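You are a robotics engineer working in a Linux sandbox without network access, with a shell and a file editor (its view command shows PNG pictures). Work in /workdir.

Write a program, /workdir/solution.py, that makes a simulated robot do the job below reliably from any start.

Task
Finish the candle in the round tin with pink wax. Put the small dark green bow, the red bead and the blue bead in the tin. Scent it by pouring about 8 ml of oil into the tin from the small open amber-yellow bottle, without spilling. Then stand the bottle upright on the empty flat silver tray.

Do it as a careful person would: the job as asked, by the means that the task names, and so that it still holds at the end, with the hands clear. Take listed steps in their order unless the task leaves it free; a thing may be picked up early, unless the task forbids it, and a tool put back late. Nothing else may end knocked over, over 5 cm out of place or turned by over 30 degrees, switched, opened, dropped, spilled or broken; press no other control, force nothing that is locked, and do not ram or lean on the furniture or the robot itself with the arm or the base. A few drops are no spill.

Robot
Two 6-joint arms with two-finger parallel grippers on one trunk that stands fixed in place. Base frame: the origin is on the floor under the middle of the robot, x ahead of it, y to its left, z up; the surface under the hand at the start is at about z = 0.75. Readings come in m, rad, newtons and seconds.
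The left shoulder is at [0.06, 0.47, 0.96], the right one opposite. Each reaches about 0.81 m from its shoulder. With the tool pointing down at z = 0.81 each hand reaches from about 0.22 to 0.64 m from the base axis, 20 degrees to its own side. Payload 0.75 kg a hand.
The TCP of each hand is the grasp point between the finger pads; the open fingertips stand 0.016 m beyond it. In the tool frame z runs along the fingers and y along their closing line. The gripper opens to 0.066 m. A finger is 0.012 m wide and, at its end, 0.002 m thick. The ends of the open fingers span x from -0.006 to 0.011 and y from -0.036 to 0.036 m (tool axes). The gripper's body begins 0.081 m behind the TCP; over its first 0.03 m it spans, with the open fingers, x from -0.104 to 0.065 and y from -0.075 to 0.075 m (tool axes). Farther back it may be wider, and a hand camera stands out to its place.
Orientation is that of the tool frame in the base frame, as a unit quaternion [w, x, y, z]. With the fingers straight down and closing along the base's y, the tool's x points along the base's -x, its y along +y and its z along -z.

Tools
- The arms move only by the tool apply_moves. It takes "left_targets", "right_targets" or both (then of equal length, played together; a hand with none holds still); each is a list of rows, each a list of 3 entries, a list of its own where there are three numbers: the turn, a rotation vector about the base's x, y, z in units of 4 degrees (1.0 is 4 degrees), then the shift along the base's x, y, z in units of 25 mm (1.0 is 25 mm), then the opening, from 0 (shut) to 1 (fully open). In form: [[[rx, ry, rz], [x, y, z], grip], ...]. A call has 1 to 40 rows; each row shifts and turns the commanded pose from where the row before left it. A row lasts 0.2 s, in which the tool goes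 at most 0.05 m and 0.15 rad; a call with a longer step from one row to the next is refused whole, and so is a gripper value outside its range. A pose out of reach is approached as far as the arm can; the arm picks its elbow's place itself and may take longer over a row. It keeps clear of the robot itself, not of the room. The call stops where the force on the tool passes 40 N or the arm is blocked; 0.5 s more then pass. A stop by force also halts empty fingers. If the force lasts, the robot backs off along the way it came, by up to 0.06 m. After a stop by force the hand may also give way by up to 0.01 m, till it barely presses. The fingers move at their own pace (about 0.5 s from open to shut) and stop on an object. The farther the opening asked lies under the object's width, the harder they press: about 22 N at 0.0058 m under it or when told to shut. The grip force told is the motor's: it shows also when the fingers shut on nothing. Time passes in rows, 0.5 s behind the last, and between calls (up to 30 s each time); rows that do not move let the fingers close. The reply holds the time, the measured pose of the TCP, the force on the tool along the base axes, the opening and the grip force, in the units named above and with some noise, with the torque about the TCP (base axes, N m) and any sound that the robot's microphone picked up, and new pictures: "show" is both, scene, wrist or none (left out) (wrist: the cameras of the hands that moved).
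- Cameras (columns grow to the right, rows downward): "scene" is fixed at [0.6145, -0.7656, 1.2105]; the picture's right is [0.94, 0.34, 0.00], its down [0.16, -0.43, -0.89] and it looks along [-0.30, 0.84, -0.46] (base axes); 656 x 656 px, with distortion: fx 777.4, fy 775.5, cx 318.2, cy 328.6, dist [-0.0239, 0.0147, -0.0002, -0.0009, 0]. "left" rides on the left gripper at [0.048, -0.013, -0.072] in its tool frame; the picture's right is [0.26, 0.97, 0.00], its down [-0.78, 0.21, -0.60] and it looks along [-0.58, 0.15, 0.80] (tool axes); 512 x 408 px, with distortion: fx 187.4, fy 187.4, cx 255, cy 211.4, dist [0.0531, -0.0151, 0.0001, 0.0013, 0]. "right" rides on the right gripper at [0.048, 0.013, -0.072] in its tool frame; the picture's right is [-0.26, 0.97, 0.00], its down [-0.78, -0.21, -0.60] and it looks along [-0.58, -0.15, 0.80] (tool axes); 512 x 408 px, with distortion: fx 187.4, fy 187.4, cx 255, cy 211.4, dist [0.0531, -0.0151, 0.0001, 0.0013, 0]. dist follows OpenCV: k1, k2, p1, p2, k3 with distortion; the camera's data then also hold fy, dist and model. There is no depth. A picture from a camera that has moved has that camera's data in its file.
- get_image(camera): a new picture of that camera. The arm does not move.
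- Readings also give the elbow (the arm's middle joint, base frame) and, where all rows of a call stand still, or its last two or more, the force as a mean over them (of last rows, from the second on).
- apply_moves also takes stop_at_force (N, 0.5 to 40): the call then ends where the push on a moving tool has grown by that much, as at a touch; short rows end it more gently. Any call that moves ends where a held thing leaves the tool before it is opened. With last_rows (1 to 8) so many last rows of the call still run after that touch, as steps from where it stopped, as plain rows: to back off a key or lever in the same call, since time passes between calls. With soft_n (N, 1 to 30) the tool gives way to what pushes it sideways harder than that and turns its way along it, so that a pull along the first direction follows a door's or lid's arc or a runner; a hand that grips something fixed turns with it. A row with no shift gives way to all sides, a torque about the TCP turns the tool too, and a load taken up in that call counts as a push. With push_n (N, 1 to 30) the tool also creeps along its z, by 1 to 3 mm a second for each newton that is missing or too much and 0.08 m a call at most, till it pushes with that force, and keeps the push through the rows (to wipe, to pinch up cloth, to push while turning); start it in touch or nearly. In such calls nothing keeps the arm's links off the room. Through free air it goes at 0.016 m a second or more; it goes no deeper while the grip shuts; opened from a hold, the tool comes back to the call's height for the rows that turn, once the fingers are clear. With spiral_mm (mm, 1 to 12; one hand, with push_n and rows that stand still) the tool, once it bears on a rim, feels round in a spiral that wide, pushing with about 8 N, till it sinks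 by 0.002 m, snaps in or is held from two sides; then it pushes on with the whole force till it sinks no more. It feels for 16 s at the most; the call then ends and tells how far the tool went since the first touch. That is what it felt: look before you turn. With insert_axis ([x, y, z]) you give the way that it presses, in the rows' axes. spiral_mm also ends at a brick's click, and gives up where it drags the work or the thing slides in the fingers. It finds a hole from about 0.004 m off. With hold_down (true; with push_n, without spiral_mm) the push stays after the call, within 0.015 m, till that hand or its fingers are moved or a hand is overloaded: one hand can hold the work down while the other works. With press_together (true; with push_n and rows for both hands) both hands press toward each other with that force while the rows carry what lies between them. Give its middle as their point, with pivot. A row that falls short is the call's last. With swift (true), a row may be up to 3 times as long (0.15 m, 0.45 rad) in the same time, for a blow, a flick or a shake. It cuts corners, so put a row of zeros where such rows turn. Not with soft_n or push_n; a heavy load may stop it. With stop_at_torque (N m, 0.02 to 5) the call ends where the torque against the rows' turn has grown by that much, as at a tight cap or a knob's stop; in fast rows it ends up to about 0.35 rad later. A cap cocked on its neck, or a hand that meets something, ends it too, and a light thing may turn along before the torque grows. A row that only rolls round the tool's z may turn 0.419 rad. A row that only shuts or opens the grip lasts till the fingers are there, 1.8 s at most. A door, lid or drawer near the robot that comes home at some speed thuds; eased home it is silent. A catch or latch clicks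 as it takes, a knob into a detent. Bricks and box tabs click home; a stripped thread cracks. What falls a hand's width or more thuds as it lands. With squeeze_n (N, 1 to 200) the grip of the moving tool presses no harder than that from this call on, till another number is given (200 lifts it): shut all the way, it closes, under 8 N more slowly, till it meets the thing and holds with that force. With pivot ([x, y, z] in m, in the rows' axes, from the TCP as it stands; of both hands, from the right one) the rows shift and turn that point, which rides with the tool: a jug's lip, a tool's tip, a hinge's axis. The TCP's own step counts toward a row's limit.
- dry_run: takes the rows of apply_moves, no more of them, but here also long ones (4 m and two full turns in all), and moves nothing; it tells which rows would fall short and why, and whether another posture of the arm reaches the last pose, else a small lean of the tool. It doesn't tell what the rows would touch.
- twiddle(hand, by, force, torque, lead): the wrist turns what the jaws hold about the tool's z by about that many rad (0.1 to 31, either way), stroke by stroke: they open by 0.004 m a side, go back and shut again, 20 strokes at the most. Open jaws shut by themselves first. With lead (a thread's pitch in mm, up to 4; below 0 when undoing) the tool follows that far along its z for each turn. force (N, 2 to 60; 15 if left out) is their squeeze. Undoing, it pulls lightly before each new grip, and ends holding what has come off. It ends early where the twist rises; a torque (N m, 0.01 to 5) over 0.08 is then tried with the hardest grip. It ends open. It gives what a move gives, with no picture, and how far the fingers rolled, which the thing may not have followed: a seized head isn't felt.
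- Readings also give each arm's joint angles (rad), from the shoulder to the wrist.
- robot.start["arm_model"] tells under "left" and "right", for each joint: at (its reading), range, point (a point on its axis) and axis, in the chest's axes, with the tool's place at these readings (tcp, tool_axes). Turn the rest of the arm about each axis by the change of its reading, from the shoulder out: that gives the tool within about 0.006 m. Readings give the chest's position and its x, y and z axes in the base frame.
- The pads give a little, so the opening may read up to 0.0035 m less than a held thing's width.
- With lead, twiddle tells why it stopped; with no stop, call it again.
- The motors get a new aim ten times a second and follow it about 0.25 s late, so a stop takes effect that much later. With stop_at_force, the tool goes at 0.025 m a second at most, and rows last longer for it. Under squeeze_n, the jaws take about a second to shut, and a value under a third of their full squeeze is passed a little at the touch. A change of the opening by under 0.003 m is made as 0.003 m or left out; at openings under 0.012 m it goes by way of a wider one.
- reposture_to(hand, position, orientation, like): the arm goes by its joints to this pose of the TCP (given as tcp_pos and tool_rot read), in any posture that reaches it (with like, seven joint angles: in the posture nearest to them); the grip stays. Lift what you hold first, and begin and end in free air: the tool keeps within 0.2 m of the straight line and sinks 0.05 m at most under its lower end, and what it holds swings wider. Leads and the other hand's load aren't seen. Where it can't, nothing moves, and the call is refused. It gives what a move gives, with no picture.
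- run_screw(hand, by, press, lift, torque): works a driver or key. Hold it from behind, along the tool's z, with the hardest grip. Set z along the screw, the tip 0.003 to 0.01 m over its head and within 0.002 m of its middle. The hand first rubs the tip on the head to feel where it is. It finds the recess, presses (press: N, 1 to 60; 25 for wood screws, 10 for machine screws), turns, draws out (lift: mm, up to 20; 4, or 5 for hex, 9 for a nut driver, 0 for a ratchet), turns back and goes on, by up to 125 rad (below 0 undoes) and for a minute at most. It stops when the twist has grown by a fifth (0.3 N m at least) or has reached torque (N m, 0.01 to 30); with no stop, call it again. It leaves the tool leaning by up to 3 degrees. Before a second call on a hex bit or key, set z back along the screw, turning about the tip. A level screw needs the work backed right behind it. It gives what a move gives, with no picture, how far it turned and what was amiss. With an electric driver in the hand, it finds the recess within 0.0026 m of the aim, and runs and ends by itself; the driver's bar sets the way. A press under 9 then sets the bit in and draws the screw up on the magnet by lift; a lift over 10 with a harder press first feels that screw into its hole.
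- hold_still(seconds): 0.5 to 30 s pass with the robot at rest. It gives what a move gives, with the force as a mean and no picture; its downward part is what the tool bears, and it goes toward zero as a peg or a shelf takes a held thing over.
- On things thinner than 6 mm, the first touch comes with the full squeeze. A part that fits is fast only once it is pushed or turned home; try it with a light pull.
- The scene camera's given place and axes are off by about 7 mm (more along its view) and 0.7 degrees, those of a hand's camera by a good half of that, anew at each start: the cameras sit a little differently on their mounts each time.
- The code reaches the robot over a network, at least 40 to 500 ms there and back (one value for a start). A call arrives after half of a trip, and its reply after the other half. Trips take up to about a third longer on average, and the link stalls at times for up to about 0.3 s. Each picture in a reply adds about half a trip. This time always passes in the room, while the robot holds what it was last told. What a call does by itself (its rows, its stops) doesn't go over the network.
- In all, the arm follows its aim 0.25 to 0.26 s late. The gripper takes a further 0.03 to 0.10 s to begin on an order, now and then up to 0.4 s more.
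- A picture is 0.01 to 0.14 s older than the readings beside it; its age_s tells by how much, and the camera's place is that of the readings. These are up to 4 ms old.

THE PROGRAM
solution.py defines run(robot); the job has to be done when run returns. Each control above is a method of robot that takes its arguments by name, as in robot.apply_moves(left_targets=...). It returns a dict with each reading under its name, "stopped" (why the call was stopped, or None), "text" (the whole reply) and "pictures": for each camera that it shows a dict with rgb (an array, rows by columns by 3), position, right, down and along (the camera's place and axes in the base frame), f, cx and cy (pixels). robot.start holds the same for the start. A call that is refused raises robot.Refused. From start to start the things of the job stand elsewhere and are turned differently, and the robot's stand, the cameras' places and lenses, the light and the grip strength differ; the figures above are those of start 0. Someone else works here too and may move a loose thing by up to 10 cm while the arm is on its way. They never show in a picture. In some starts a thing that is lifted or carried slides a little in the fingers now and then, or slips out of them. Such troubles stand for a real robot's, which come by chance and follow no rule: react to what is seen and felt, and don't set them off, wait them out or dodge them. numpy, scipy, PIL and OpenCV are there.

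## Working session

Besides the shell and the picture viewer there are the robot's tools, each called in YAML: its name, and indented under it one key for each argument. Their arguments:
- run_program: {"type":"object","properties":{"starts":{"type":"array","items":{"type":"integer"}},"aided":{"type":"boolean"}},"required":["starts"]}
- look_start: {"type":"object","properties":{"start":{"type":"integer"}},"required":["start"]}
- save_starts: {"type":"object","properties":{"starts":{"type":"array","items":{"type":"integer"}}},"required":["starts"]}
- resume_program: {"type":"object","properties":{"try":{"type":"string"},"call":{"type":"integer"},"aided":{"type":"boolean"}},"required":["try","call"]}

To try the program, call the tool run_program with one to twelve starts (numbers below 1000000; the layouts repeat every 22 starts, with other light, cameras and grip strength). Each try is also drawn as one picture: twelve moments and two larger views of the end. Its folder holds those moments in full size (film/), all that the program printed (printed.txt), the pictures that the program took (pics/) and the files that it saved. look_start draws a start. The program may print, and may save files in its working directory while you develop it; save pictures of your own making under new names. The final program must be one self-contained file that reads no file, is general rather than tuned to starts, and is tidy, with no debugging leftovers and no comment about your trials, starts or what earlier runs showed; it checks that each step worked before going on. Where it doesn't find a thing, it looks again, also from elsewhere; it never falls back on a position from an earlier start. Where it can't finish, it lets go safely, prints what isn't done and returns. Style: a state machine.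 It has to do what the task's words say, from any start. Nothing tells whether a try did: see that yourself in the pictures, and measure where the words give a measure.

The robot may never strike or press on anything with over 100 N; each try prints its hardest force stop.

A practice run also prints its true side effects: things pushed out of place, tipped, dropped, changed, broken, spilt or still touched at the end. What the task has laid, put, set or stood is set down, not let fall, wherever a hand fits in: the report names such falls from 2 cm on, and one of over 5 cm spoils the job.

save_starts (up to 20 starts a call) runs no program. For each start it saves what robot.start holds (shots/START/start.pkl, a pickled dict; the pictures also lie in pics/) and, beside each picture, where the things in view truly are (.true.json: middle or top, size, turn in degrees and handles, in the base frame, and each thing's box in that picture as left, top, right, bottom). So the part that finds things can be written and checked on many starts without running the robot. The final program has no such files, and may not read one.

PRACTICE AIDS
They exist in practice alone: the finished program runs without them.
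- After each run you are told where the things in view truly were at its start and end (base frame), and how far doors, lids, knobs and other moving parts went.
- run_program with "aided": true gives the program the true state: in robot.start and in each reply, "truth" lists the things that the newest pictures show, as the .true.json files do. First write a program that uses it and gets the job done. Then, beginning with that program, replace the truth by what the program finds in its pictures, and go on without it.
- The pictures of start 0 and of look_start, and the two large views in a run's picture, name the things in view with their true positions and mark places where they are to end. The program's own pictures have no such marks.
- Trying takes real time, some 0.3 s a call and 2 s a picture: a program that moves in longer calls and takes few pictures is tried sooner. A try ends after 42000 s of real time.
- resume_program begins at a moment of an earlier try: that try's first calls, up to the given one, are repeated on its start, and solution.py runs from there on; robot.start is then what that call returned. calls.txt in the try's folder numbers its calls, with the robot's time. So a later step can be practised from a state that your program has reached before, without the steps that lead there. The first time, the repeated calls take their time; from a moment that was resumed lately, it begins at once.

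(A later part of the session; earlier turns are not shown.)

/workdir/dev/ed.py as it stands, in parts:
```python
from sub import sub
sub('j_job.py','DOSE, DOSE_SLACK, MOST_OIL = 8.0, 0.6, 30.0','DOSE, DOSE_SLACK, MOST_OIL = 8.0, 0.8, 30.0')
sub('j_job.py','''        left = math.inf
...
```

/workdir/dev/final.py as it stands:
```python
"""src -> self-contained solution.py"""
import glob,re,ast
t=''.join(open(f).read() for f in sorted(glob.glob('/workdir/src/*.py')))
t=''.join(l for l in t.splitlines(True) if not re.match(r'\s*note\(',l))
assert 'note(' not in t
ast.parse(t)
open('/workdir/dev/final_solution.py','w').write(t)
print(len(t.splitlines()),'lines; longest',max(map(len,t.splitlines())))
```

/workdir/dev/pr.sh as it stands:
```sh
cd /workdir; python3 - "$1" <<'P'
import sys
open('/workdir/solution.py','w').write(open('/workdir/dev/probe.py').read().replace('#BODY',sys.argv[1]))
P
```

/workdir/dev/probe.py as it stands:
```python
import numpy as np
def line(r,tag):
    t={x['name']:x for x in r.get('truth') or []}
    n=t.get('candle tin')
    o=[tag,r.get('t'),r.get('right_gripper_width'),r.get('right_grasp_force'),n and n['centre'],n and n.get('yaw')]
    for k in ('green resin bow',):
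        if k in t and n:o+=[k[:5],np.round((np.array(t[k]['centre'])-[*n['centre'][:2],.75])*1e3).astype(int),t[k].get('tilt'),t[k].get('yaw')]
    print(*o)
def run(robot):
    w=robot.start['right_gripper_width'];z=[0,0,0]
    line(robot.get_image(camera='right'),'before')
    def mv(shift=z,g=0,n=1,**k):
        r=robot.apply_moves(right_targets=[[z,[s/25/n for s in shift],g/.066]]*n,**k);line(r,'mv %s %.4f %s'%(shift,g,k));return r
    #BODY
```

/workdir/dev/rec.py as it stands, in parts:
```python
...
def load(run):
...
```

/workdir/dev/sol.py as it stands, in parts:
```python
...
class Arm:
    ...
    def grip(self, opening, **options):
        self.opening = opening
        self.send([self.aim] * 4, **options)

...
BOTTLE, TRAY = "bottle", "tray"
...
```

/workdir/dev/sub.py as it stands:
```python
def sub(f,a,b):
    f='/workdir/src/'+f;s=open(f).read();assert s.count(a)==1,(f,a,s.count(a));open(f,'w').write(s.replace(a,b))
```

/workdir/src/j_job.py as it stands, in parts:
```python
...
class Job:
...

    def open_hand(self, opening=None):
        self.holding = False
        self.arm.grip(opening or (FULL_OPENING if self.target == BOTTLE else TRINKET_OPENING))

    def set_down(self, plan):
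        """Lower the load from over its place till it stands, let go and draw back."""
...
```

resume_program:
  try: "041_start131"
  call: 64
  aided: true

```text
start 131: the program ran to its end; ended at 115 s after 4 calls; force stops 0; side effects: none; picture: runs/052_start131/film.png
truly, at the start (base frame, m): green resin bow middle [0.34, -0.2, 0.752], turned 115.0 degrees; candle tin middle [0.496, -0.1, 0.763], turned -43.0 degrees; red glass bead middle [0.419, -0.003, 0.757], turned 165.0 degrees; blue glass bead middle [0.571, -0.247, 0.757], turned -138.0 degrees; yellow fragrance oil bottle middle [0.552, -0.021, 0.783], turned 36.0 degrees; cooling tray middle [0.327, 0.209, 0.756], turned 15.0 degrees; yellow fragrance oil bottle cap middle [0.36, -0.04, 0.757], turned -90.0 degrees; white glass bead middle [0.48, -0.26, 0.757], turned -90.0 degrees; hot plate dial middle [0.625, 0.029, 0.778], turned to 0.0 degrees (shut 0.0, open 243.0); steel stirring spoon middle [0.678, 0.061, 0.858], turned 28.0 degrees; steel melting pot middle [0.669, 0.079, 0.85], turned -97.0 degrees; tweezers leaf middle [0.655, -0.35, 0.755], turned to -0.0 degrees (shut 6.0, open 0.0); steel tweezers middle [0.668, -0.358, 0.754], turned 1.0 degrees; hot plate middle [0.71, 0.066, 0.785], turned -91.0 degrees; blue socket button middle [0.676, 0.292, 0.781], slid to -0.0 (shut 0.0, open 0.003); hot plate plug middle [0.712, 0.27, 0.791], turned -95.0 degrees
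truly, at the end (base frame, m): green resin bow middle [0.482, -0.095, 0.756], turned 66.0 degrees; candle tin middle [0.491, -0.1, 0.763], turned -38.0 degrees; blue glass bead middle [0.571, -0.247, 0.757], turned -138.0 degrees; yellow fragrance oil bottle middle [0.552, -0.021, 0.783], turned 36.0 degrees; cooling tray middle [0.327, 0.209, 0.756], turned 15.0 degrees; yellow fragrance oil bottle cap middle [0.36, -0.04, 0.757], turned -90.0 degrees; white glass bead middle [0.48, -0.26, 0.757], turned -90.0 degrees; hot plate dial middle [0.625, 0.029, 0.778], turned to 0.0 degrees (shut 0.0, open 243.0); steel stirring spoon middle [0.678, 0.061, 0.858], turned 28.0 degrees; hot plate middle [0.71, 0.066, 0.785], turned -91.0 degrees; steel melting pot middle [0.669, 0.079, 0.85], turned -97.0 degrees; silicone heart mould middle [0.806, -0.154, 0.766], turned -86.0 degrees; glue gun plug middle [0.613, 0.532, 0.757], turned -70.0 degrees; hot plate plug middle [0.712, 0.27, 0.791], turned -95.0 degrees; blue socket button middle [0.676, 0.292, 0.781], slid to -0.0 (shut 0.0, open 0.003)
truly, parts that move: hot plate dial turns from 0 (shut) to 243 (open) degrees: 0 at the start, 0 to 0 on the way, 0 at the end; tweezers leaf turns from 6 (shut) to 0 (open) degrees: -0 at the start, -0 to -0 on the way, -0 at the end; blue socket button slides from 0 (shut) to 3 (open) mm: -0 at the start, -0 to -0 on the way, -0 at the end
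before None None None [0.496, -0.1, 0.763] -43.0 green [-10   5  26] 10 61.0
mv [0, 0, 0] 0.0000 {'squeeze_n': 2} 111.8 0.0123 3.0 [0.496, -0.1, 0.763] -43.0 green [-10   5  26] 10 61.0
mv [0, 0, 0] 0.0177 {} 113.8 0.0171 0.1 [0.496, -0.1, 0.763] -43.0 green [-9  5  6] 0 60.0
mv [0, 0, 45] 0.0177 {} 115.2 0.0171 0.0 [0.491, -0.1, 0.763] -38.0 green [-9  5  6] 0 66.0
```

```bash
cd /workdir; cp dev/cand_041.py solution.py; grep -n "WAX_LEVEL\|TIN_RADIUS =\|TIN_HEIGHT" src/[a-h]*.py | head; python3 - <<'E'
import pickle,numpy as np
R=pickle.load(open('/workdir/dev/relall.pkl','rb'))
print(len(R))
for r in R:
    if r['r2'] is None or r['r2']>25:print({k:(round(float(v),1) if isinstance(v,(float,np.floating)) else v) for k,v in r.items()})
import collections
print(collections.Counter((r['name'],round(r['f']/5)*5) for r in R))
E
```

```text
src/f_large.py:9:TIN_RADIUS, TIN_HEIGHT, WAX_RADIUS, WAX_LEVEL = 0.028, 0.026, 0.0255, TABLE + 0.014
src/f_large.py:113:    return feet[:, None] + TIN_RADIUS * level(np.linspace(2 * math.pi, 0, 33)) + TIN_HEIGHT * UP
src/f_large.py:147:    points = points[length(points) < WAX_RADIUS - 0.002] + [*tin[:2], WAX_LEVEL]
src/g_room.py:44:                found.append(solid(place, TABLE + TIN_HEIGHT, TIN_RADIUS - 0.001, hollow=TIN_INSIDE in but))
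199
{'run': '015_start53', 'name': 'green bow', 'lean': 19.1, 'x': -3.0, 'y': 1.0, 'z': 20.0, 'w': 11.6, 'w2': 18.6, 'f': 14.2, 'dt': 2.0, 'r2': 118.1, 'z2': 2.0, 'kw': {}}
{'run': '028_start97', 'name': 'red bead', 'lean': 8.8, 'x': -7.0, 'y': -0.1, 'z': 28.0, 'w': 12.4, 'w2': 18.4, 'f': 15.7, 'dt': 2.0, 'r2': 139.5, 'z2': 7.0, 'kw': {}}
{'run': '032_start101', 'name': 'green bow', 'lean': 4.9, 'x': 3.6, 'y': 8.3, 'z': 18.0, 'w': 11.8, 'w2': 17.8, 'f': 14.9, 'dt': 1.7, 'r2': 126.6, 'z2': 2.0, 'kw': {}}
{'run': '032_start114', 'name': 'green bow', 'lean': 28.9, 'x': 0.5, 'y': -10.8, 'z': 20.0, 'w': 11.7, 'w2': 17.7, 'f': 13.9, 'dt': 1.7, 'r2': 192.2, 'z2': 2.0, 'kw': {}}
Counter({('green bow', 15): 63, ('blue bead', 15): 55, ('red bead', 15): 50, ('red bead', 10): 15, ('blue bead', 10): 9, ('green bow', 10): 7})
```

```bash
cd /workdir; sh dev/pr.sh "mv(n=4,squeeze_n=2);mv(g=w+.006,n=4);mv(g=w+.006,n=4,shift=[0,0,45]);mv(g=.066,n=4);mv(g=.038,n=4);mv(g=.066,n=4,shift=[0,0,20]);mv(g=.038,n=4,shift=[0,0,20]);mv(n=4,squeeze_n=15)"
cd dev; python3 - <<'E'
from sub import sub
sub('j_job.py','''    def open_hand(self, opening=None):
        self.holding = False
''','''    def open_hand(self, opening=None):
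        if self.holding and self.target != BOTTLE:
            self.arm.grip(0, squeeze_n=2)       # ease off first: a light thing springs out of a firm grip
        self.holding = False
''')
E
grep -n "def open_hand" -A6 ../src/j_job.py; cat mk.sh
```

```text
207:    def open_hand(self, opening=None):
208-        if self.holding and self.target != BOTTLE:
209-            self.arm.grip(0, squeeze_n=2)       # ease off first: a light thing springs out of a firm grip
210-        self.holding = False
211-        self.arm.grip(opening or (FULL_OPENING if self.target == BOTTLE else TRINKET_OPENING))
212-
213-    def set_down(self, plan):
cd /workdir; cat src/*.py > dev/sol.py
```

resume_program:
  try: "041_start131"
  call: 64
  aided: true

```text
start 131: the program ran to its end; ended at 126 s after 9 calls; force stops 0; side effects: none; picture: runs/053_start131/film.png
truly, at the start (base frame, m): green resin bow middle [0.34, -0.2, 0.752], turned 115.0 degrees; candle tin middle [0.496, -0.1, 0.763], turned -43.0 degrees; red glass bead middle [0.419, -0.003, 0.757], turned 165.0 degrees; blue glass bead middle [0.571, -0.247, 0.757], turned -138.0 degrees; yellow fragrance oil bottle middle [0.552, -0.021, 0.783], turned 36.0 degrees; cooling tray middle [0.327, 0.209, 0.756], turned 15.0 degrees; yellow fragrance oil bottle cap middle [0.36, -0.04, 0.757], turned -90.0 degrees; white glass bead middle [0.48, -0.26, 0.757], turned -90.0 degrees; hot plate dial middle [0.625, 0.029, 0.778], turned to 0.0 degrees (shut 0.0, open 243.0); steel stirring spoon middle [0.678, 0.061, 0.858], turned 28.0 degrees; steel melting pot middle [0.669, 0.079, 0.85], turned -97.0 degrees; tweezers leaf middle [0.655, -0.35, 0.755], turned to -0.0 degrees (shut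 6.0, open 0.0); steel tweezers middle [0.668, -0.358, 0.754], turned 1.0 degrees; hot plate middle [0.71, 0.066, 0.785], turned -91.0 degrees; blue socket button middle [0.676, 0.292, 0.781], slid to -0.0 (shut 0.0, open 0.003); hot plate plug middle [0.712, 0.27, 0.791], turned -95.0 degrees
truly, at the end (base frame, m): green resin bow middle [0.482, -0.095, 0.756], turned 66.0 degrees; candle tin middle [0.491, -0.1, 0.763], turned -38.0 degrees; red glass bead middle [0.419, -0.003, 0.757], turned 165.0 degrees; blue glass bead middle [0.571, -0.247, 0.757], turned -138.0 degrees; yellow fragrance oil bottle middle [0.552, -0.021, 0.783], turned 36.0 degrees; cooling tray middle [0.327, 0.209, 0.756], turned 15.0 degrees; yellow fragrance oil bottle cap middle [0.36, -0.04, 0.757], turned -90.0 degrees; white glass bead middle [0.48, -0.26, 0.757], turned -90.0 degrees; hot plate dial middle [0.625, 0.029, 0.778], turned to 0.0 degrees (shut 0.0, open 243.0); steel stirring spoon middle [0.678, 0.061, 0.858], turned 28.0 degrees; steel melting pot middle [0.669, 0.079, 0.85], turned -97.0 degrees; hot plate middle [0.71, 0.066, 0.785], turned -91.0 degrees; silicone heart mould middle [0.806, -0.154, 0.766], turned -86.0 degrees; glue gun plug middle [0.613, 0.532, 0.757], turned -70.0 degrees; hot plate plug middle [0.712, 0.27, 0.791], turned -95.0 degrees; blue socket button middle [0.676, 0.292, 0.781], slid to -0.0 (shut 0.0, open 0.003)
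truly, parts that move: hot plate dial turns from 0 (shut) to 243 (open) degrees: 0 at the start, 0 to 0 on the way, 0 at the end; tweezers leaf turns from 6 (shut) to 0 (open) degrees: -0 at the start, -0 to -0 on the way, -0 at the end; blue socket button slides from 0 (shut) to 3 (open) mm: -0 at the start, -0 to -0 on the way, -0 at the end
before None None None [0.496, -0.1, 0.763] -43.0 green [-10   5  26] 10 61.0
mv [0, 0, 0] 0.0000 {'squeeze_n': 2} 111.8 0.0123 3.0 [0.496, -0.1, 0.763] -43.0 green [-10   5  26] 10 61.0
mv [0, 0, 0] 0.0177 {} 113.8 0.0171 0.1 [0.496, -0.1, 0.763] -43.0 green [-9  5  6] 0 60.0
mv [0, 0, 45] 0.0177 {} 115.2 0.0171 0.0 [0.491, -0.1, 0.763] -38.0 green [-9  5  6] 0 66.0
mv [0, 0, 0] 0.0660 {} 117.9 0.066 0.1 [0.491, -0.1, 0.763] -38.0 green [-9  5  6] 0 66.0
mv [0, 0, 0] 0.0380 {} 120.7 0.039 0.1 [0.491, -0.1, 0.763] -38.0 green [-9  5  6] 0 66.0
mv [0, 0, 20] 0.0660 {} 122.1 0.066 0.1 [0.491, -0.1, 0.763] -38.0 green [-9  5  6] 0 66.0
mv [0, 0, 20] 0.0380 {} 123.8 0.042 0.0 [0.491, -0.1, 0.763] -38.0 green [-9  5  6] 0 66.0
mv [0, 0, 0] 0.0000 {'squeeze_n': 15} 126.2 0.0 13.6 [0.491, -0.1, 0.763] -38.0 green [-9  5  6] 0 66.0
```

```bash
cd /workdir/dev && sh mk.sh && python3 final.py && cp final_solution.py ../solution.py && cp final_solution.py cand_054.py && diff cand_041.py ../solution.py
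```

```text
1516 lines; longest 139
1240a1241,1242
>         if self.holding and self.target != BOTTLE:
>             self.arm.grip(0, squeeze_n=2)       # ease off first: a light thing springs out of a firm grip
```

run_program:
  starts: [139,140,141,142,143,144,145,146,147,148,149,150]
  aided: false

```text
start 139: the program ran to its end; ended at 266 s after 181 calls; force stops 0; side effects: none; picture: runs/054_start139/film.png
truly, at the start (base frame, m): green resin bow middle [0.323, -0.055, 0.752], turned 102.0 degrees; candle tin middle [0.554, -0.046, 0.763], turned 68.0 degrees; red glass bead middle [0.411, -0.157, 0.757], turned -43.0 degrees; blue glass bead middle [0.445, 0.011, 0.757], turned 65.0 degrees; yellow fragrance oil bottle middle [0.525, 0.106, 0.783], turned 127.0 degrees; cooling tray middle [0.474, 0.25, 0.756], turned -70.0 degrees; yellow fragrance oil bottle cap middle [0.36, 0.01, 0.757], turned -90.0 degrees; white glass bead middle [0.48, -0.21, 0.757], turned -90.0 degrees; hot plate dial middle [0.625, 0.079, 0.778], turned to 0.0 degrees (shut 0.0, open 243.0); steel stirring spoon middle [0.678, 0.111, 0.858], turned 28.0 degrees; steel melting pot middle [0.669, 0.129, 0.85], turned -97.0 degrees; hot plate middle [0.71, 0.116, 0.785], turned -91.0 degrees; blue socket button middle [0.676, 0.342, 0.781], slid to -0.0 (shut 0.0, open 0.003); hot plate plug middle [0.712, 0.32, 0.791], turned -95.0 degrees
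truly, at the end (base frame, m): candle tin middle [0.553, -0.052, 0.763], turned 58.0 degrees; red glass bead middle [0.556, -0.066, 0.761], turned -39.0 degrees; blue glass bead middle [0.565, -0.051, 0.761], turned 2.0 degrees; yellow fragrance oil bottle middle [0.477, 0.251, 0.787], turned 160.0 degrees; cooling tray middle [0.474, 0.25, 0.756], turned -70.0 degrees; white glass bead middle [0.48, -0.21, 0.757], turned -90.0 degrees; glue gun plug middle [0.613, 0.582, 0.757], turned -70.0 degrees; green socket button middle [0.685, 0.454, 0.781], slid to -0.0 (shut 0.0, open 0.003); glue gun cord middle [0.676, 0.473, 0.763]; blue socket button middle [0.676, 0.342, 0.781], slid to -0.0 (shut 0.0, open 0.003)
truly, parts that move: hot plate dial turns from 0 (shut) to 243 (open) degrees: 0 at the start, 0 to 0 on the way, 0 at the end; blue socket button slides from 0 (shut) to 3 (open) mm: -0 at the start, -0 to -0 on the way, -0 at the end; yellow socket button slides from 0 (shut) to 3 (open) mm: -0 at the start, -0 to -0 on the way, -0 at the end; green socket button slides from 0 (shut) to 3 (open) mm: -0 at the start, -0 to -0 on the way, -0 at the end; tweezers leaf turns from 6 (shut) to 0 (open) degrees: -0 at the start, -0 to -0 on the way, -0 at the end
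7.4 ml of 8 ml of oil are poured

start 140: the program ran to its end; ended at 431 s after 233 calls; force stops 0; side effects: none; picture: runs/054_start140/film.png
truly, at the start (base frame, m): green resin bow middle [0.416, -0.36, 0.752], turned -37.0 degrees; candle tin middle [0.57, -0.192, 0.763], turned 94.0 degrees; red glass bead middle [0.301, -0.215, 0.757], turned -70.0 degrees; blue glass bead middle [0.64, -0.288, 0.757], turned 55.0 degrees; yellow fragrance oil bottle middle [0.547, -0.096, 0.783], turned -110.0 degrees; cooling tray middle [0.485, 0.159, 0.756], turned -165.0 degrees; yellow fragrance oil bottle cap middle [0.36, -0.09, 0.757], turned -90.0 degrees; hot plate dial middle [0.625, -0.021, 0.778], turned to 0.0 degrees (shut 0.0, open 243.0); white glass bead middle [0.48, -0.31, 0.757], turned -90.0 degrees; steel stirring spoon middle [0.678, 0.011, 0.858], turned 28.0 degrees; steel melting pot middle [0.669, 0.029, 0.85], turned -97.0 degrees; hot plate middle [0.71, 0.016, 0.785], turned -91.0 degrees; tweezers leaf middle [0.655, -0.399, 0.755], turned to -0.0 degrees (shut 6.0, open 0.0); steel tweezers middle [0.668, -0.408, 0.754], turned 1.0 degrees; blue socket button middle [0.676, 0.242, 0.781], slid to -0.0 (shut 0.0, open 0.003)
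truly, at the end (base frame, m): candle tin middle [0.569, -0.192, 0.763], turned 94.0 degrees; red glass bead middle [0.572, -0.201, 0.761], turned -131.0 degrees; blue glass bead middle [0.577, -0.18, 0.76], turned 140.0 degrees; yellow fragrance oil bottle middle [0.48, 0.089, 0.787], turned -80.0 degrees; cooling tray middle [0.485, 0.159, 0.756], turned -165.0 degrees; white glass bead middle [0.48, -0.31, 0.757], turned -90.0 degrees; steel tweezers middle [0.668, -0.408, 0.754], turned 1.0 degrees; tweezers leaf middle [0.655, -0.399, 0.755], turned to -0.0 degrees (shut 6.0, open 0.0); kitchen scale tare button middle [0.539, 0.725, 0.769], slid to -0.0 (shut 0.0, open 0.002); yellow fragrance oil bottle cap middle [0.36, -0.09, 0.757], turned -90.0 degrees
truly, parts that move: hot plate dial turns from 0 (shut) to 243 (open) degrees: 0 at the start, 0 to 0 on the way, 0 at the end; tweezers leaf turns from 6 (shut) to 0 (open) degrees: -0 at the start, -0 to -0 on the way, -0 at the end; blue socket button slides from 0 (shut) to 3 (open) mm: -0 at the start, -0 to -0 on the way, -0 at the end; red socket button slides from 0 (shut) to 3 (open) mm: -0 at the start, -0 to -0 on the way, -0 at the end; yellow socket button slides from 0 (shut) to 3 (open) mm: -0 at the start, -0 to -0 on the way, -0 at the end; green socket button slides from 0 (shut) to 3 (open) mm: -0 at the start, -0 to -0 on the way, -0 at the end; orange socket button slides from 0 (shut) to 3 (open) mm: -0 at the start, -0 to -0 on the way, -0 at the end; kitchen scale tare button slides from 0 (shut) to 2 (open) mm: -0 at the start, -0 to -0 on the way, -0 at the end
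nip: the green bow has moved
pour: there is no free way for the right arm
8.7 ml of 8 ml of oil are poured

start 141: the program ran to its end; ended at 506 s after 286 calls; force stops 0; side effects: none; picture: runs/054_start141/film.png
truly, at the start (base frame, m): green resin bow middle [0.346, -0.145, 0.752], turned -133.0 degrees; candle tin middle [0.435, -0.156, 0.763], turned 81.0 degrees; red glass bead middle [0.417, -0.263, 0.757], turned -67.0 degrees; blue glass bead middle [0.543, -0.155, 0.757], turned 23.0 degrees; yellow fragrance oil bottle middle [0.416, -0.076, 0.783], turned 57.0 degrees; cooling tray middle [0.468, 0.117, 0.756], turned 152.0 degrees; yellow fragrance oil bottle cap middle [0.36, -0.09, 0.757], turned -90.0 degrees; hot plate dial middle [0.625, -0.021, 0.778], turned to 0.0 degrees (shut 0.0, open 243.0); steel stirring spoon middle [0.678, 0.011, 0.858], turned 28.0 degrees; white glass bead middle [0.48, -0.31, 0.757], turned -90.0 degrees; steel melting pot middle [0.669, 0.029, 0.85], turned -97.0 degrees; hot plate middle [0.71, 0.016, 0.785], turned -91.0 degrees; blue socket button middle [0.676, 0.242, 0.781], slid to -0.0 (shut 0.0, open 0.003)
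truly, at the end (base frame, m): green resin bow middle [0.427, -0.161, 0.756], turned -60.0 degrees; candle tin middle [0.435, -0.156, 0.763], turned 81.0 degrees; red glass bead middle [0.447, -0.149, 0.761], turned -123.0 degrees; blue glass bead middle [0.435, -0.141, 0.761], turned 89.0 degrees; yellow fragrance oil bottle middle [0.451, 0.075, 0.787], turned 91.0 degrees; cooling tray middle [0.468, 0.117, 0.756], turned 152.0 degrees; white glass bead middle [0.48, -0.31, 0.757], turned -90.0 degrees; glue gun plug middle [0.613, 0.482, 0.757], turned -70.0 degrees; kitchen scale tare button middle [0.539, 0.725, 0.769], slid to -0.0 (shut 0.0, open 0.002); yellow fragrance oil bottle cap middle [0.36, -0.09, 0.757], turned -90.0 degrees; steel tweezers middle [0.668, -0.408, 0.754], turned 1.0 degrees; tweezers leaf middle [0.655, -0.4, 0.755], turned to -0.0 degrees (shut 6.0, open 0.0)
truly, parts that move: hot plate dial turns from 0 (shut) to 243 (open) degrees: 0 at the start, 0 to 0 on the way, 0 at the end; blue socket button slides from 0 (shut) to 3 (open) mm: -0 at the start, -0 to -0 on the way, -0 at the end; tweezers leaf turns from 6 (shut) to 0 (open) degrees: -0 at the start, -0 to -0 on the way, -0 at the end; yellow socket button slides from 0 (shut) to 3 (open) mm: -0 at the start, -0 to -0 on the way, -0 at the end; green socket button slides from 0 (shut) to 3 (open) mm: -0 at the start, -0 to -0 on the way, -0 at the end; red socket button slides from 0 (shut) to 3 (open) mm: -0 at the start, -0 to -0 on the way, -0 at the end; kitchen scale tare button slides from 0 (shut) to 2 (open) mm: -0 at the start, -0 to -0 on the way, -0 at the end
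8.0 ml of 8 ml of oil are poured

start 142: the program ran to its end; ended at 352 s after 191 calls; force stops 0; side effects: none; picture: runs/054_start142/film.png
truly, at the start (base frame, m): green resin bow middle [0.502, -0.058, 0.752], turned -20.0 degrees; candle tin middle [0.395, -0.064, 0.763], turned 143.0 degrees; red glass bead middle [0.263, -0.097, 0.757], turned -137.0 degrees; blue glass bead middle [0.554, -0.204, 0.757], turned 3.0 degrees; yellow fragrance oil bottle middle [0.451, 0.098, 0.783], turned -108.0 degrees; cooling tray middle [0.425, 0.275, 0.756], turned -82.0 degrees; steel stirring spoon middle [0.628, 0.111, 0.858], turned 28.0 degrees; yellow fragrance oil bottle cap middle [0.31, 0.01, 0.757], turned -90.0 degrees; hot plate dial middle [0.575, 0.079, 0.778], turned to 0.0 degrees (shut 0.0, open 243.0); steel melting pot middle [0.619, 0.129, 0.85], turned -97.0 degrees; hot plate middle [0.66, 0.116, 0.785], turned -91.0 degrees; white glass bead middle [0.43, -0.21, 0.757], turned -90.0 degrees; blue socket button middle [0.626, 0.342, 0.781], slid to -0.0 (shut 0.0, open 0.003); hot plate plug middle [0.662, 0.32, 0.791], turned -95.0 degrees; yellow socket button middle [0.631, 0.399, 0.781], slid to -0.0 (shut 0.0, open 0.003)
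truly, at the end (base frame, m): candle tin middle [0.392, -0.066, 0.763], turned 138.0 degrees; red glass bead middle [0.401, -0.066, 0.761], turned -154.0 degrees; blue glass bead middle [0.388, -0.073, 0.761], turned 21.0 degrees; yellow fragrance oil bottle middle [0.426, 0.271, 0.787], turned -69.0 degrees; cooling tray middle [0.425, 0.275, 0.756], turned -82.0 degrees; white glass bead middle [0.43, -0.21, 0.757], turned -90.0 degrees; glue gun plug middle [0.563, 0.582, 0.757], turned -70.0 degrees; green socket button middle [0.635, 0.454, 0.781], slid to -0.0 (shut 0.0, open 0.003); glue gun cord middle [0.626, 0.473, 0.763]; blue socket button middle [0.626, 0.342, 0.781], slid to -0.0 (shut 0.0, open 0.003); red socket button middle [0.64, 0.511, 0.781], slid to -0.0 (shut 0.0, open 0.003); steel tweezers middle [0.618, -0.308, 0.754], turned 1.0 degrees; orange socket button middle [0.644, 0.567, 0.781], slid to -0.0 (shut 0.0, open 0.003); power strip middle [0.654, 0.458, 0.765], turned -95.0 degrees; tweezers leaf middle [0.605, -0.3, 0.755], turned to -0.0 degrees (shut 6.0, open 0.0); hot plate plug middle [0.662, 0.32, 0.791], turned -95.0 degrees
truly, parts that move: hot plate dial turns from 0 (shut) to 243 (open) degrees: 0 at the start, 0 to 0 on the way, 0 at the end; blue socket button slides from 0 (shut) to 3 (open) mm: -0 at the start, -0 to -0 on the way, -0 at the end; yellow socket button slides from 0 (shut) to 3 (open) mm: -0 at the start, -0 to -0 on the way, -0 at the end; green socket button slides from 0 (shut) to 3 (open) mm: -0 at the start, -0 to -0 on the way, -0 at the end; tweezers leaf turns from 6 (shut) to 0 (open) degrees: -0 at the start, -0 to -0 on the way, -0 at the end; red socket button slides from 0 (shut) to 3 (open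) mm: -0 at the start, -0 to -0 on the way, -0 at the end; orange socket button slides from 0 (shut) to 3 (open) mm: -0 at the start, -0 to -0 on the way, -0 at the end
8.1 ml of 8 ml of oil are poured

start 143: the program ran to its end; ended at 337 s after 181 calls; force stops 0; side effects: none; picture: runs/054_start143/film.png
truly, at the start (base frame, m): green resin bow middle [0.339, -0.075, 0.752], turned -179.0 degrees; candle tin middle [0.568, -0.003, 0.763], turned -45.0 degrees; red glass bead middle [0.269, -0.066, 0.757], turned 44.0 degrees; blue glass bead middle [0.384, -0.174, 0.757], turned -80.0 degrees; yellow fragrance oil bottle middle [0.461, 0.138, 0.783], turned 101.0 degrees; cooling tray middle [0.356, 0.327, 0.756], turned -129.0 degrees; white glass bead middle [0.48, -0.21, 0.757], turned -90.0 degrees; yellow fragrance oil bottle cap middle [0.36, 0.01, 0.757], turned -90.0 degrees; tweezers leaf middle [0.655, -0.3, 0.755], turned to -0.0 degrees (shut 6.0, open 0.0); steel tweezers middle [0.668, -0.308, 0.754], turned 1.0 degrees; hot plate dial middle [0.625, 0.079, 0.778], turned to 0.0 degrees (shut 0.0, open 243.0); steel stirring spoon middle [0.678, 0.111, 0.858], turned 28.0 degrees; steel melting pot middle [0.669, 0.129, 0.85], turned -97.0 degrees
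truly, at the end (base frame, m): candle tin middle [0.567, -0.004, 0.763], turned -43.0 degrees; red glass bead middle [0.56, 0.002, 0.761], turned 177.0 degrees; yellow fragrance oil bottle middle [0.377, 0.316, 0.787], turned 146.0 degrees; cooling tray middle [0.356, 0.327, 0.756], turned -129.0 degrees; white glass bead middle [0.48, -0.21, 0.757], turned -90.0 degrees; glue gun plug middle [0.613, 0.582, 0.757], turned -70.0 degrees; yellow socket button middle [0.681, 0.399, 0.781], slid to -0.0 (shut 0.0, open 0.003); green socket button middle [0.685, 0.454, 0.781], slid to -0.0 (shut 0.0, open 0.003); glue gun cord middle [0.676, 0.473, 0.763]; blue socket button middle [0.676, 0.342, 0.781], slid to -0.0 (shut 0.0, open 0.003)
truly, parts that move: tweezers leaf turns from 6 (shut) to 0 (open) degrees: -0 at the start, -0 to -0 on the way, -0 at the end; hot plate dial turns from 0 (shut) to 243 (open) degrees: 0 at the start, 0 to 0 on the way, 0 at the end; blue socket button slides from 0 (shut) to 3 (open) mm: -0 at the start, -0 to -0 on the way, -0 at the end; yellow socket button slides from 0 (shut) to 3 (open) mm: -0 at the start, -0 to -0 on the way, -0 at the end; green socket button slides from 0 (shut) to 3 (open) mm: -0 at the start, -0 to -0 on the way, -0 at the end; red socket button slides from 0 (shut) to 3 (open) mm: -0 at the start, -0 to -0 on the way, -0 at the end
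8.1 ml of 8 ml of oil are poured

start 144: the program ran to its end; ended at 752 s after 358 calls; force stops 0; side effects: none; picture: runs/054_start144/film.png
truly, at the start (base frame, m): green resin bow middle [0.509, -0.351, 0.752], turned 69.0 degrees; candle tin middle [0.574, -0.16, 0.763], turned -108.0 degrees; red glass bead middle [0.272, -0.158, 0.757], turned -11.0 degrees; blue glass bead middle [0.409, -0.151, 0.757], turned 113.0 degrees; yellow fragrance oil bottle middle [0.564, -0.011, 0.783], turned -120.0 degrees; cooling tray middle [0.476, 0.197, 0.756], turned 98.0 degrees; yellow fragrance oil bottle cap middle [0.36, -0.09, 0.757], turned -90.0 degrees; white glass bead middle [0.48, -0.31, 0.757], turned -90.0 degrees; hot plate dial middle [0.625, -0.021, 0.778], turned to 0.0 degrees (shut 0.0, open 243.0); steel stirring spoon middle [0.678, 0.011, 0.858], turned 28.0 degrees; steel melting pot middle [0.669, 0.029, 0.85], turned -97.0 degrees; hot plate middle [0.71, 0.016, 0.785], turned -91.0 degrees
truly, at the end (base frame, m): candle tin middle [0.573, -0.161, 0.763], turned -107.0 degrees; red glass bead middle [0.586, -0.157, 0.761], turned 26.0 degrees; blue glass bead middle [0.568, -0.148, 0.761], turned 119.0 degrees; yellow fragrance oil bottle middle [0.454, 0.194, 0.787], turned 4.0 degrees; cooling tray middle [0.476, 0.197, 0.756], turned 98.0 degrees; white glass bead middle [0.48, -0.31, 0.757], turned -90.0 degrees; glue gun plug middle [0.613, 0.482, 0.757], turned -70.0 degrees; steel tweezers middle [0.668, -0.408, 0.754], turned 1.0 degrees; yellow fragrance oil bottle cap middle [0.36, -0.09, 0.757], turned -90.0 degrees; tweezers leaf middle [0.655, -0.4, 0.755], turned to -0.0 degrees (shut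 6.0, open 0.0)
truly, parts that move: hot plate dial turns from 0 (shut) to 243 (open) degrees: 0 at the start, 0 to 0 on the way, 0 at the end; tweezers leaf turns from 6 (shut) to 0 (open) degrees: -0 at the start, -0 to -0 on the way, -0 at the end; blue socket button slides from 0 (shut) to 3 (open) mm: -0 at the start, -0 to -0 on the way, -0 at the end; orange socket button slides from 0 (shut) to 3 (open) mm: -0 at the start, -0 to -0 on the way, -0 at the end; yellow socket button slides from 0 (shut) to 3 (open) mm: -0 at the start, -0 to -0 on the way, -0 at the end; green socket button slides from 0 (shut) to 3 (open) mm: -0 at the start, -0 to -0 on the way, -0 at the end; red socket button slides from 0 (shut) to 3 (open) mm: -0 at the start, -0 to -0 on the way, -0 at the end; kitchen scale tare button slides from 0 (shut) to 2 (open) mm: -0 at the start, -0 to -0 on the way, -0 at the end
pour: the tin is not seen
7.9 ml of 8 ml of oil are poured

start 145: the program ran to its end; ended at 343 s after 212 calls; force stops 0; side effects: none; picture: runs/054_start145/film.png
truly, at the start (base frame, m): green resin bow middle [0.467, -0.367, 0.752], turned 7.0 degrees; candle tin middle [0.494, -0.128, 0.763], turned 163.0 degrees; red glass bead middle [0.488, -0.235, 0.757], turned 54.0 degrees; blue glass bead middle [0.446, -0.243, 0.757], turned 137.0 degrees; yellow fragrance oil bottle middle [0.557, 0.005, 0.783], turned -161.0 degrees; cooling tray middle [0.339, 0.263, 0.756], turned -165.0 degrees; yellow fragrance oil bottle cap middle [0.36, -0.09, 0.757], turned -90.0 degrees; white glass bead middle [0.48, -0.31, 0.757], turned -90.0 degrees; steel stirring spoon middle [0.678, 0.011, 0.858], turned 28.0 degrees; hot plate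 dial middle [0.625, -0.021, 0.778], turned to 0.0 degrees (shut 0.0, open 243.0); steel melting pot middle [0.669, 0.029, 0.85], turned -97.0 degrees; hot plate middle [0.71, 0.016, 0.785], turned -91.0 degrees; blue socket button middle [0.676, 0.242, 0.781], slid to -0.0 (shut 0.0, open 0.003)
truly, at the end (base frame, m): candle tin middle [0.494, -0.128, 0.763], turned 164.0 degrees; blue glass bead middle [0.503, -0.121, 0.761], turned 92.0 degrees; yellow fragrance oil bottle middle [0.33, 0.194, 0.787], turned -126.0 degrees; cooling tray middle [0.339, 0.263, 0.756], turned -165.0 degrees; white glass bead middle [0.48, -0.31, 0.757], turned -90.0 degrees; steel tweezers middle [0.668, -0.408, 0.754], turned 1.0 degrees; tweezers leaf middle [0.655, -0.4, 0.755], turned to -0.0 degrees (shut 6.0, open 0.0); yellow fragrance oil bottle cap middle [0.36, -0.09, 0.757], turned -90.0 degrees
truly, parts that move: hot plate dial turns from 0 (shut) to 243 (open) degrees: 0 at the start, 0 to 0 on the way, 0 at the end; blue socket button slides from 0 (shut) to 3 (open) mm: -0 at the start, -0 to -0 on the way, -0 at the end; tweezers leaf turns from 6 (shut) to 0 (open) degrees: -0 at the start, -0 to -0 on the way, -0 at the end; green socket button slides from 0 (shut) to 3 (open) mm: -0 at the start, -0 to -0 on the way, -0 at the end; yellow socket button slides from 0 (shut) to 3 (open) mm: -0 at the start, -0 to -0 on the way, -0 at the end; red socket button slides from 0 (shut) to 3 (open) mm: -0 at the start, -0 to -0 on the way, -0 at the end; orange socket button slides from 0 (shut) to 3 (open) mm: -0 at the start, -0 to -0 on the way, -0 at the end; kitchen scale tare button slides from 0 (shut) to 2 (open) mm: -0 at the start, -0 to -0 on the way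, -0 at the end
8.1 ml of 8 ml of oil are poured

start 146: the program ran to its end; ended at 482 s after 270 calls; force stops 0; side effects: none; picture: runs/054_start146/film.png
truly, at the start (base frame, m): green resin bow middle [0.468, -0.261, 0.752], turned -14.0 degrees; candle tin middle [0.441, -0.149, 0.763], turned -92.0 degrees; red glass bead middle [0.281, -0.143, 0.757], turned 143.0 degrees; blue glass bead middle [0.567, -0.284, 0.757], turned 98.0 degrees; yellow fragrance oil bottle middle [0.33, -0.015, 0.783], turned -35.0 degrees; cooling tray middle [0.463, 0.155, 0.756], turned 92.0 degrees; yellow fragrance oil bottle cap middle [0.36, -0.09, 0.757], turned -90.0 degrees; white glass bead middle [0.48, -0.31, 0.757], turned -90.0 degrees; hot plate dial middle [0.625, -0.021, 0.778], turned to 0.0 degrees (shut 0.0, open 243.0); steel stirring spoon middle [0.678, 0.011, 0.858], turned 28.0 degrees; steel melting pot middle [0.669, 0.029, 0.85], turned -97.0 degrees; hot plate middle [0.71, 0.016, 0.785], turned -91.0 degrees; blue socket button middle [0.676, 0.242, 0.781], slid to -0.0 (shut 0.0, open 0.003); tweezers leaf middle [0.655, -0.399, 0.755], turned to -0.0 degrees (shut 6.0, open 0.0)
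truly, at the end (base frame, m): candle tin middle [0.441, -0.152, 0.763], turned -88.0 degrees; red glass bead middle [0.447, -0.147, 0.761], turned -167.0 degrees; blue glass bead middle [0.435, -0.139, 0.761], turned 56.0 degrees; yellow fragrance oil bottle middle [0.424, 0.128, 0.787], turned -33.0 degrees; cooling tray middle [0.463, 0.155, 0.756], turned 93.0 degrees; white glass bead middle [0.48, -0.31, 0.757], turned -90.0 degrees; glue gun plug middle [0.613, 0.483, 0.757], turned -70.0 degrees; steel tweezers middle [0.668, -0.408, 0.754], turned 1.0 degrees; tweezers leaf middle [0.655, -0.399, 0.755], turned to -0.0 degrees (shut 6.0, open 0.0); yellow fragrance oil bottle cap middle [0.36, -0.09, 0.757], turned -90.0 degrees
truly, parts that move: hot plate dial turns from 0 (shut) to 243 (open) degrees: 0 at the start, 0 to 0 on the way, 0 at the end; blue socket button slides from 0 (shut) to 3 (open) mm: -0 at the start, -0 to -0 on the way, -0 at the end; tweezers leaf turns from 6 (shut) to 0 (open) degrees: -0 at the start, -0 to -0 on the way, -0 at the end; yellow socket button slides from 0 (shut) to 3 (open) mm: -0 at the start, -0 to -0 on the way, -0 at the end; green socket button slides from 0 (shut) to 3 (open) mm: -0 at the start, -0 to -0 on the way, -0 at the end; red socket button slides from 0 (shut) to 3 (open) mm: -0 at the start, -0 to -0 on the way, -0 at the end
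7.2 ml of 8 ml of oil are poured

start 147: the program ran to its end; ended at 311 s after 176 calls; force stops 0; side effects: none; picture: runs/054_start147/film.png
truly, at the start (base frame, m): green resin bow middle [0.619, -0.225, 0.752], turned -50.0 degrees; candle tin middle [0.492, -0.105, 0.763], turned -52.0 degrees; red glass bead middle [0.371, -0.1, 0.757], turned -115.0 degrees; blue glass bead middle [0.61, -0.129, 0.757], turned 148.0 degrees; yellow fragrance oil bottle middle [0.57, 0.089, 0.783], turned -44.0 degrees; cooling tray middle [0.39, 0.119, 0.756], turned 3.0 degrees; yellow fragrance oil bottle cap middle [0.41, -0.04, 0.757], turned -90.0 degrees
truly, at the end (base frame, m): candle tin middle [0.492, -0.104, 0.763], turned -53.0 degrees; red glass bead middle [0.501, -0.096, 0.761], turned -61.0 degrees; blue glass bead middle [0.483, -0.098, 0.761], turned -143.0 degrees; yellow fragrance oil bottle middle [0.392, 0.117, 0.787], turned -13.0 degrees; cooling tray middle [0.39, 0.119, 0.756], turned 3.0 degrees; white glass bead middle [0.53, -0.26, 0.757], turned -90.0 degrees; glue gun plug middle [0.663, 0.532, 0.757], turned -70.0 degrees
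truly, parts that move: blue socket button slides from 0 (shut) to 3 (open) mm: -0 at the start, -0 to -0 on the way, -0 at the end; hot plate dial turns from 0 (shut) to 243 (open) degrees: 0 at the start, 0 to 0 on the way, 0 at the end; yellow socket button slides from 0 (shut) to 3 (open) mm: -0 at the start, -0 to -0 on the way, -0 at the end; green socket button slides from 0 (shut) to 3 (open) mm: -0 at the start, -0 to -0 on the way, -0 at the end; tweezers leaf turns from 6 (shut) to 0 (open) degrees: -0 at the start, -0 to -0 on the way, -0 at the end
7.4 ml of 8 ml of oil are poured

start 148: the program ran to its end; ended at 372 s after 192 calls; force stops 0; side effects: none; picture: runs/054_start148/film.png
truly, at the start (base frame, m): green resin bow middle [0.366, -0.166, 0.752], turned -166.0 degrees; candle tin middle [0.422, -0.105, 0.763], turned 35.0 degrees; red glass bead middle [0.442, -0.215, 0.757], turned 138.0 degrees; blue glass bead middle [0.581, -0.082, 0.757], turned 137.0 degrees; yellow fragrance oil bottle middle [0.372, 0.0, 0.783], turned -4.0 degrees; cooling tray middle [0.415, 0.17, 0.756], turned -17.0 degrees; white glass bead middle [0.43, -0.26, 0.757], turned -90.0 degrees; yellow fragrance oil bottle cap middle [0.31, -0.04, 0.757], turned -90.0 degrees; tweezers leaf middle [0.605, -0.349, 0.755], turned to -0.0 degrees (shut 6.0, open 0.0); steel tweezers middle [0.618, -0.358, 0.754], turned 1.0 degrees; steel stirring spoon middle [0.628, 0.061, 0.858], turned 28.0 degrees; hot plate dial middle [0.575, 0.029, 0.778], turned to 0.0 degrees (shut 0.0, open 243.0); steel melting pot middle [0.619, 0.079, 0.85], turned -97.0 degrees
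truly, at the end (base frame, m): candle tin middle [0.42, -0.106, 0.763], turned 37.0 degrees; red glass bead middle [0.412, -0.099, 0.761], turned -162.0 degrees; blue glass bead middle [0.434, -0.107, 0.76], turned -55.0 degrees; yellow fragrance oil bottle middle [0.417, 0.169, 0.787], turned -28.0 degrees; cooling tray middle [0.415, 0.17, 0.756], turned -17.0 degrees; white glass bead middle [0.43, -0.26, 0.757], turned -90.0 degrees; glue gun plug middle [0.563, 0.533, 0.757], turned -70.0 degrees; green socket button middle [0.635, 0.404, 0.781], slid to -0.0 (shut 0.0, open 0.003); red socket button middle [0.64, 0.461, 0.781], slid to -0.0 (shut 0.0, open 0.003); glue gun cord middle [0.626, 0.423, 0.763]; yellow socket button middle [0.631, 0.349, 0.781], slid to -0.0 (shut 0.0, open 0.003); orange socket button middle [0.644, 0.517, 0.781], slid to -0.0 (shut 0.0, open 0.003); blue socket button middle [0.626, 0.292, 0.781], slid to -0.0 (shut 0.0, open 0.003); power strip middle [0.654, 0.408, 0.765], turned -95.0 degrees
truly, parts that move: tweezers leaf turns from 6 (shut) to 0 (open) degrees: -0 at the start, -0 to -0 on the way, -0 at the end; hot plate dial turns from 0 (shut) to 243 (open) degrees: 0 at the start, 0 to 0 on the way, 0 at the end; blue socket button slides from 0 (shut) to 3 (open) mm: -0 at the start, -0 to -0 on the way, -0 at the end; yellow socket button slides from 0 (shut) to 3 (open) mm: -0 at the start, -0 to -0 on the way, -0 at the end; green socket button slides from 0 (shut) to 3 (open) mm: -0 at the start, -0 to -0 on the way, -0 at the end; red socket button slides from 0 (shut) to 3 (open) mm: -0 at the start, -0 to -0 on the way, -0 at the end; orange socket button slides from 0 (shut) to 3 (open) mm: -0 at the start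, -0 to -0 on the way, -0 at the end
7.7 ml of 8 ml of oil are poured

start 149: the program ran to its end; ended at 349 s after 224 calls; force stops 0; side effects: none; picture: runs/054_start149/film.png
truly, at the start (base frame, m): green resin bow middle [0.384, -0.289, 0.752], turned 176.0 degrees; candle tin middle [0.587, -0.189, 0.763], turned -11.0 degrees; red glass bead middle [0.317, -0.228, 0.757], turned -132.0 degrees; blue glass bead middle [0.574, -0.286, 0.757], turned -35.0 degrees; yellow fragrance oil bottle middle [0.568, -0.06, 0.783], turned 11.0 degrees; cooling tray middle [0.474, 0.094, 0.756], turned 88.0 degrees; yellow fragrance oil bottle cap middle [0.36, -0.09, 0.757], turned -90.0 degrees; white glass bead middle [0.48, -0.31, 0.757], turned -90.0 degrees; hot plate dial middle [0.625, -0.021, 0.778], turned to 0.0 degrees (shut 0.0, open 243.0); steel stirring spoon middle [0.678, 0.011, 0.858], turned 28.0 degrees; steel melting pot middle [0.669, 0.029, 0.85], turned -97.0 degrees; hot plate middle [0.71, 0.016, 0.785], turned -91.0 degrees; tweezers leaf middle [0.655, -0.4, 0.755], turned to -0.0 degrees (shut 6.0, open 0.0); steel tweezers middle [0.668, -0.408, 0.754], turned 1.0 degrees; blue socket button middle [0.676, 0.242, 0.781], slid to -0.0 (shut 0.0, open 0.003); hot plate plug middle [0.712, 0.22, 0.791], turned -95.0 degrees
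truly, at the end (base frame, m): green resin bow middle [0.587, -0.18, 0.756], turned -147.0 degrees; candle tin middle [0.588, -0.193, 0.763], turned -11.0 degrees; red glass bead middle [0.59, -0.207, 0.76], turned -156.0 degrees; blue glass bead middle [0.573, -0.19, 0.761], turned 105.0 degrees; yellow fragrance oil bottle middle [0.432, 0.097, 0.787], turned 30.0 degrees; cooling tray middle [0.474, 0.094, 0.756], turned 88.0 degrees; white glass bead middle [0.48, -0.31, 0.757], turned -90.0 degrees; steel tweezers middle [0.668, -0.408, 0.754], turned 1.0 degrees; tweezers leaf middle [0.655, -0.4, 0.755], turned to -0.0 degrees (shut 6.0, open 0.0); yellow fragrance oil bottle cap middle [0.36, -0.09, 0.757], turned -90.0 degrees
truly, parts that move: hot plate dial turns from 0 (shut) to 243 (open) degrees: 0 at the start, 0 to 0 on the way, 0 at the end; tweezers leaf turns from 6 (shut) to 0 (open) degrees: -0 at the start, -0 to -0 on the way, -0 at the end; blue socket button slides from 0 (shut) to 3 (open) mm: -0 at the start, -0 to -0 on the way, -0 at the end; orange socket button slides from 0 (shut) to 3 (open) mm: -0 at the start, -0 to -0 on the way, -0 at the end; yellow socket button slides from 0 (shut) to 3 (open) mm: -0 at the start, -0 to -0 on the way, -0 at the end; green socket button slides from 0 (shut) to 3 (open) mm: -0 at the start, -0 to -0 on the way, -0 at the end; red socket button slides from 0 (shut) to 3 (open) mm: -0 at the start, -0 to -0 on the way, -0 at the end; kitchen scale tare button slides from 0 (shut) to 2 (open) mm: -0 at the start, -0 to -0 on the way, -0 at the end
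7.6 ml of 8 ml of oil are poured

start 150: the program ran to its end; ended at 336 s after 216 calls; force stops 0; side effects: none; picture: runs/054_start150/film.png
truly, at the start (base frame, m): green resin bow middle [0.376, -0.289, 0.752], turned 40.0 degrees; candle tin middle [0.542, -0.12, 0.763], turned -38.0 degrees; red glass bead middle [0.254, -0.19, 0.757], turned 42.0 degrees; blue glass bead middle [0.402, -0.149, 0.757], turned -180.0 degrees; yellow fragrance oil bottle middle [0.442, 0.042, 0.783], turned 41.0 degrees; cooling tray middle [0.457, 0.197, 0.756], turned 56.0 degrees; yellow fragrance oil bottle cap middle [0.36, -0.04, 0.757], turned -90.0 degrees; white glass bead middle [0.48, -0.26, 0.757], turned -90.0 degrees; hot plate dial middle [0.625, 0.029, 0.778], turned to 0.0 degrees (shut 0.0, open 243.0); steel stirring spoon middle [0.678, 0.061, 0.858], turned 28.0 degrees; steel melting pot middle [0.669, 0.079, 0.85], turned -97.0 degrees; tweezers leaf middle [0.655, -0.35, 0.755], turned to -0.0 degrees (shut 6.0, open 0.0); steel tweezers middle [0.668, -0.358, 0.754], turned 1.0 degrees; hot plate middle [0.71, 0.066, 0.785], turned -91.0 degrees; blue socket button middle [0.676, 0.292, 0.781], slid to -0.0 (shut 0.0, open 0.003); hot plate plug middle [0.712, 0.27, 0.791], turned -95.0 degrees
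truly, at the end (base frame, m): candle tin middle [0.542, -0.123, 0.763], turned -37.0 degrees; red glass bead middle [0.548, -0.112, 0.761], turned -47.0 degrees; blue glass bead middle [0.531, -0.122, 0.761], turned 119.0 degrees; yellow fragrance oil bottle middle [0.458, 0.197, 0.787], turned 82.0 degrees; cooling tray middle [0.457, 0.197, 0.756], turned 56.0 degrees; white glass bead middle [0.48, -0.26, 0.757], turned -90.0 degrees; glue gun plug middle [0.613, 0.532, 0.757], turned -70.0 degrees
truly, parts that move: hot plate dial turns from 0 (shut) to 243 (open) degrees: 0 at the start, 0 to 0 on the way, 0 at the end; tweezers leaf turns from 6 (shut) to 0 (open) degrees: -0 at the start, -0 to -0 on the way, -0 at the end; blue socket button slides from 0 (shut) to 3 (open) mm: -0 at the start, -0 to -0 on the way, -0 at the end; yellow socket button slides from 0 (shut) to 3 (open) mm: -0 at the start, -0 to -0 on the way, -0 at the end; green socket button slides from 0 (shut) to 3 (open) mm: -0 at the start, -0 to -0 on the way, -0 at the end
7.9 ml of 8 ml of oil are poured
```

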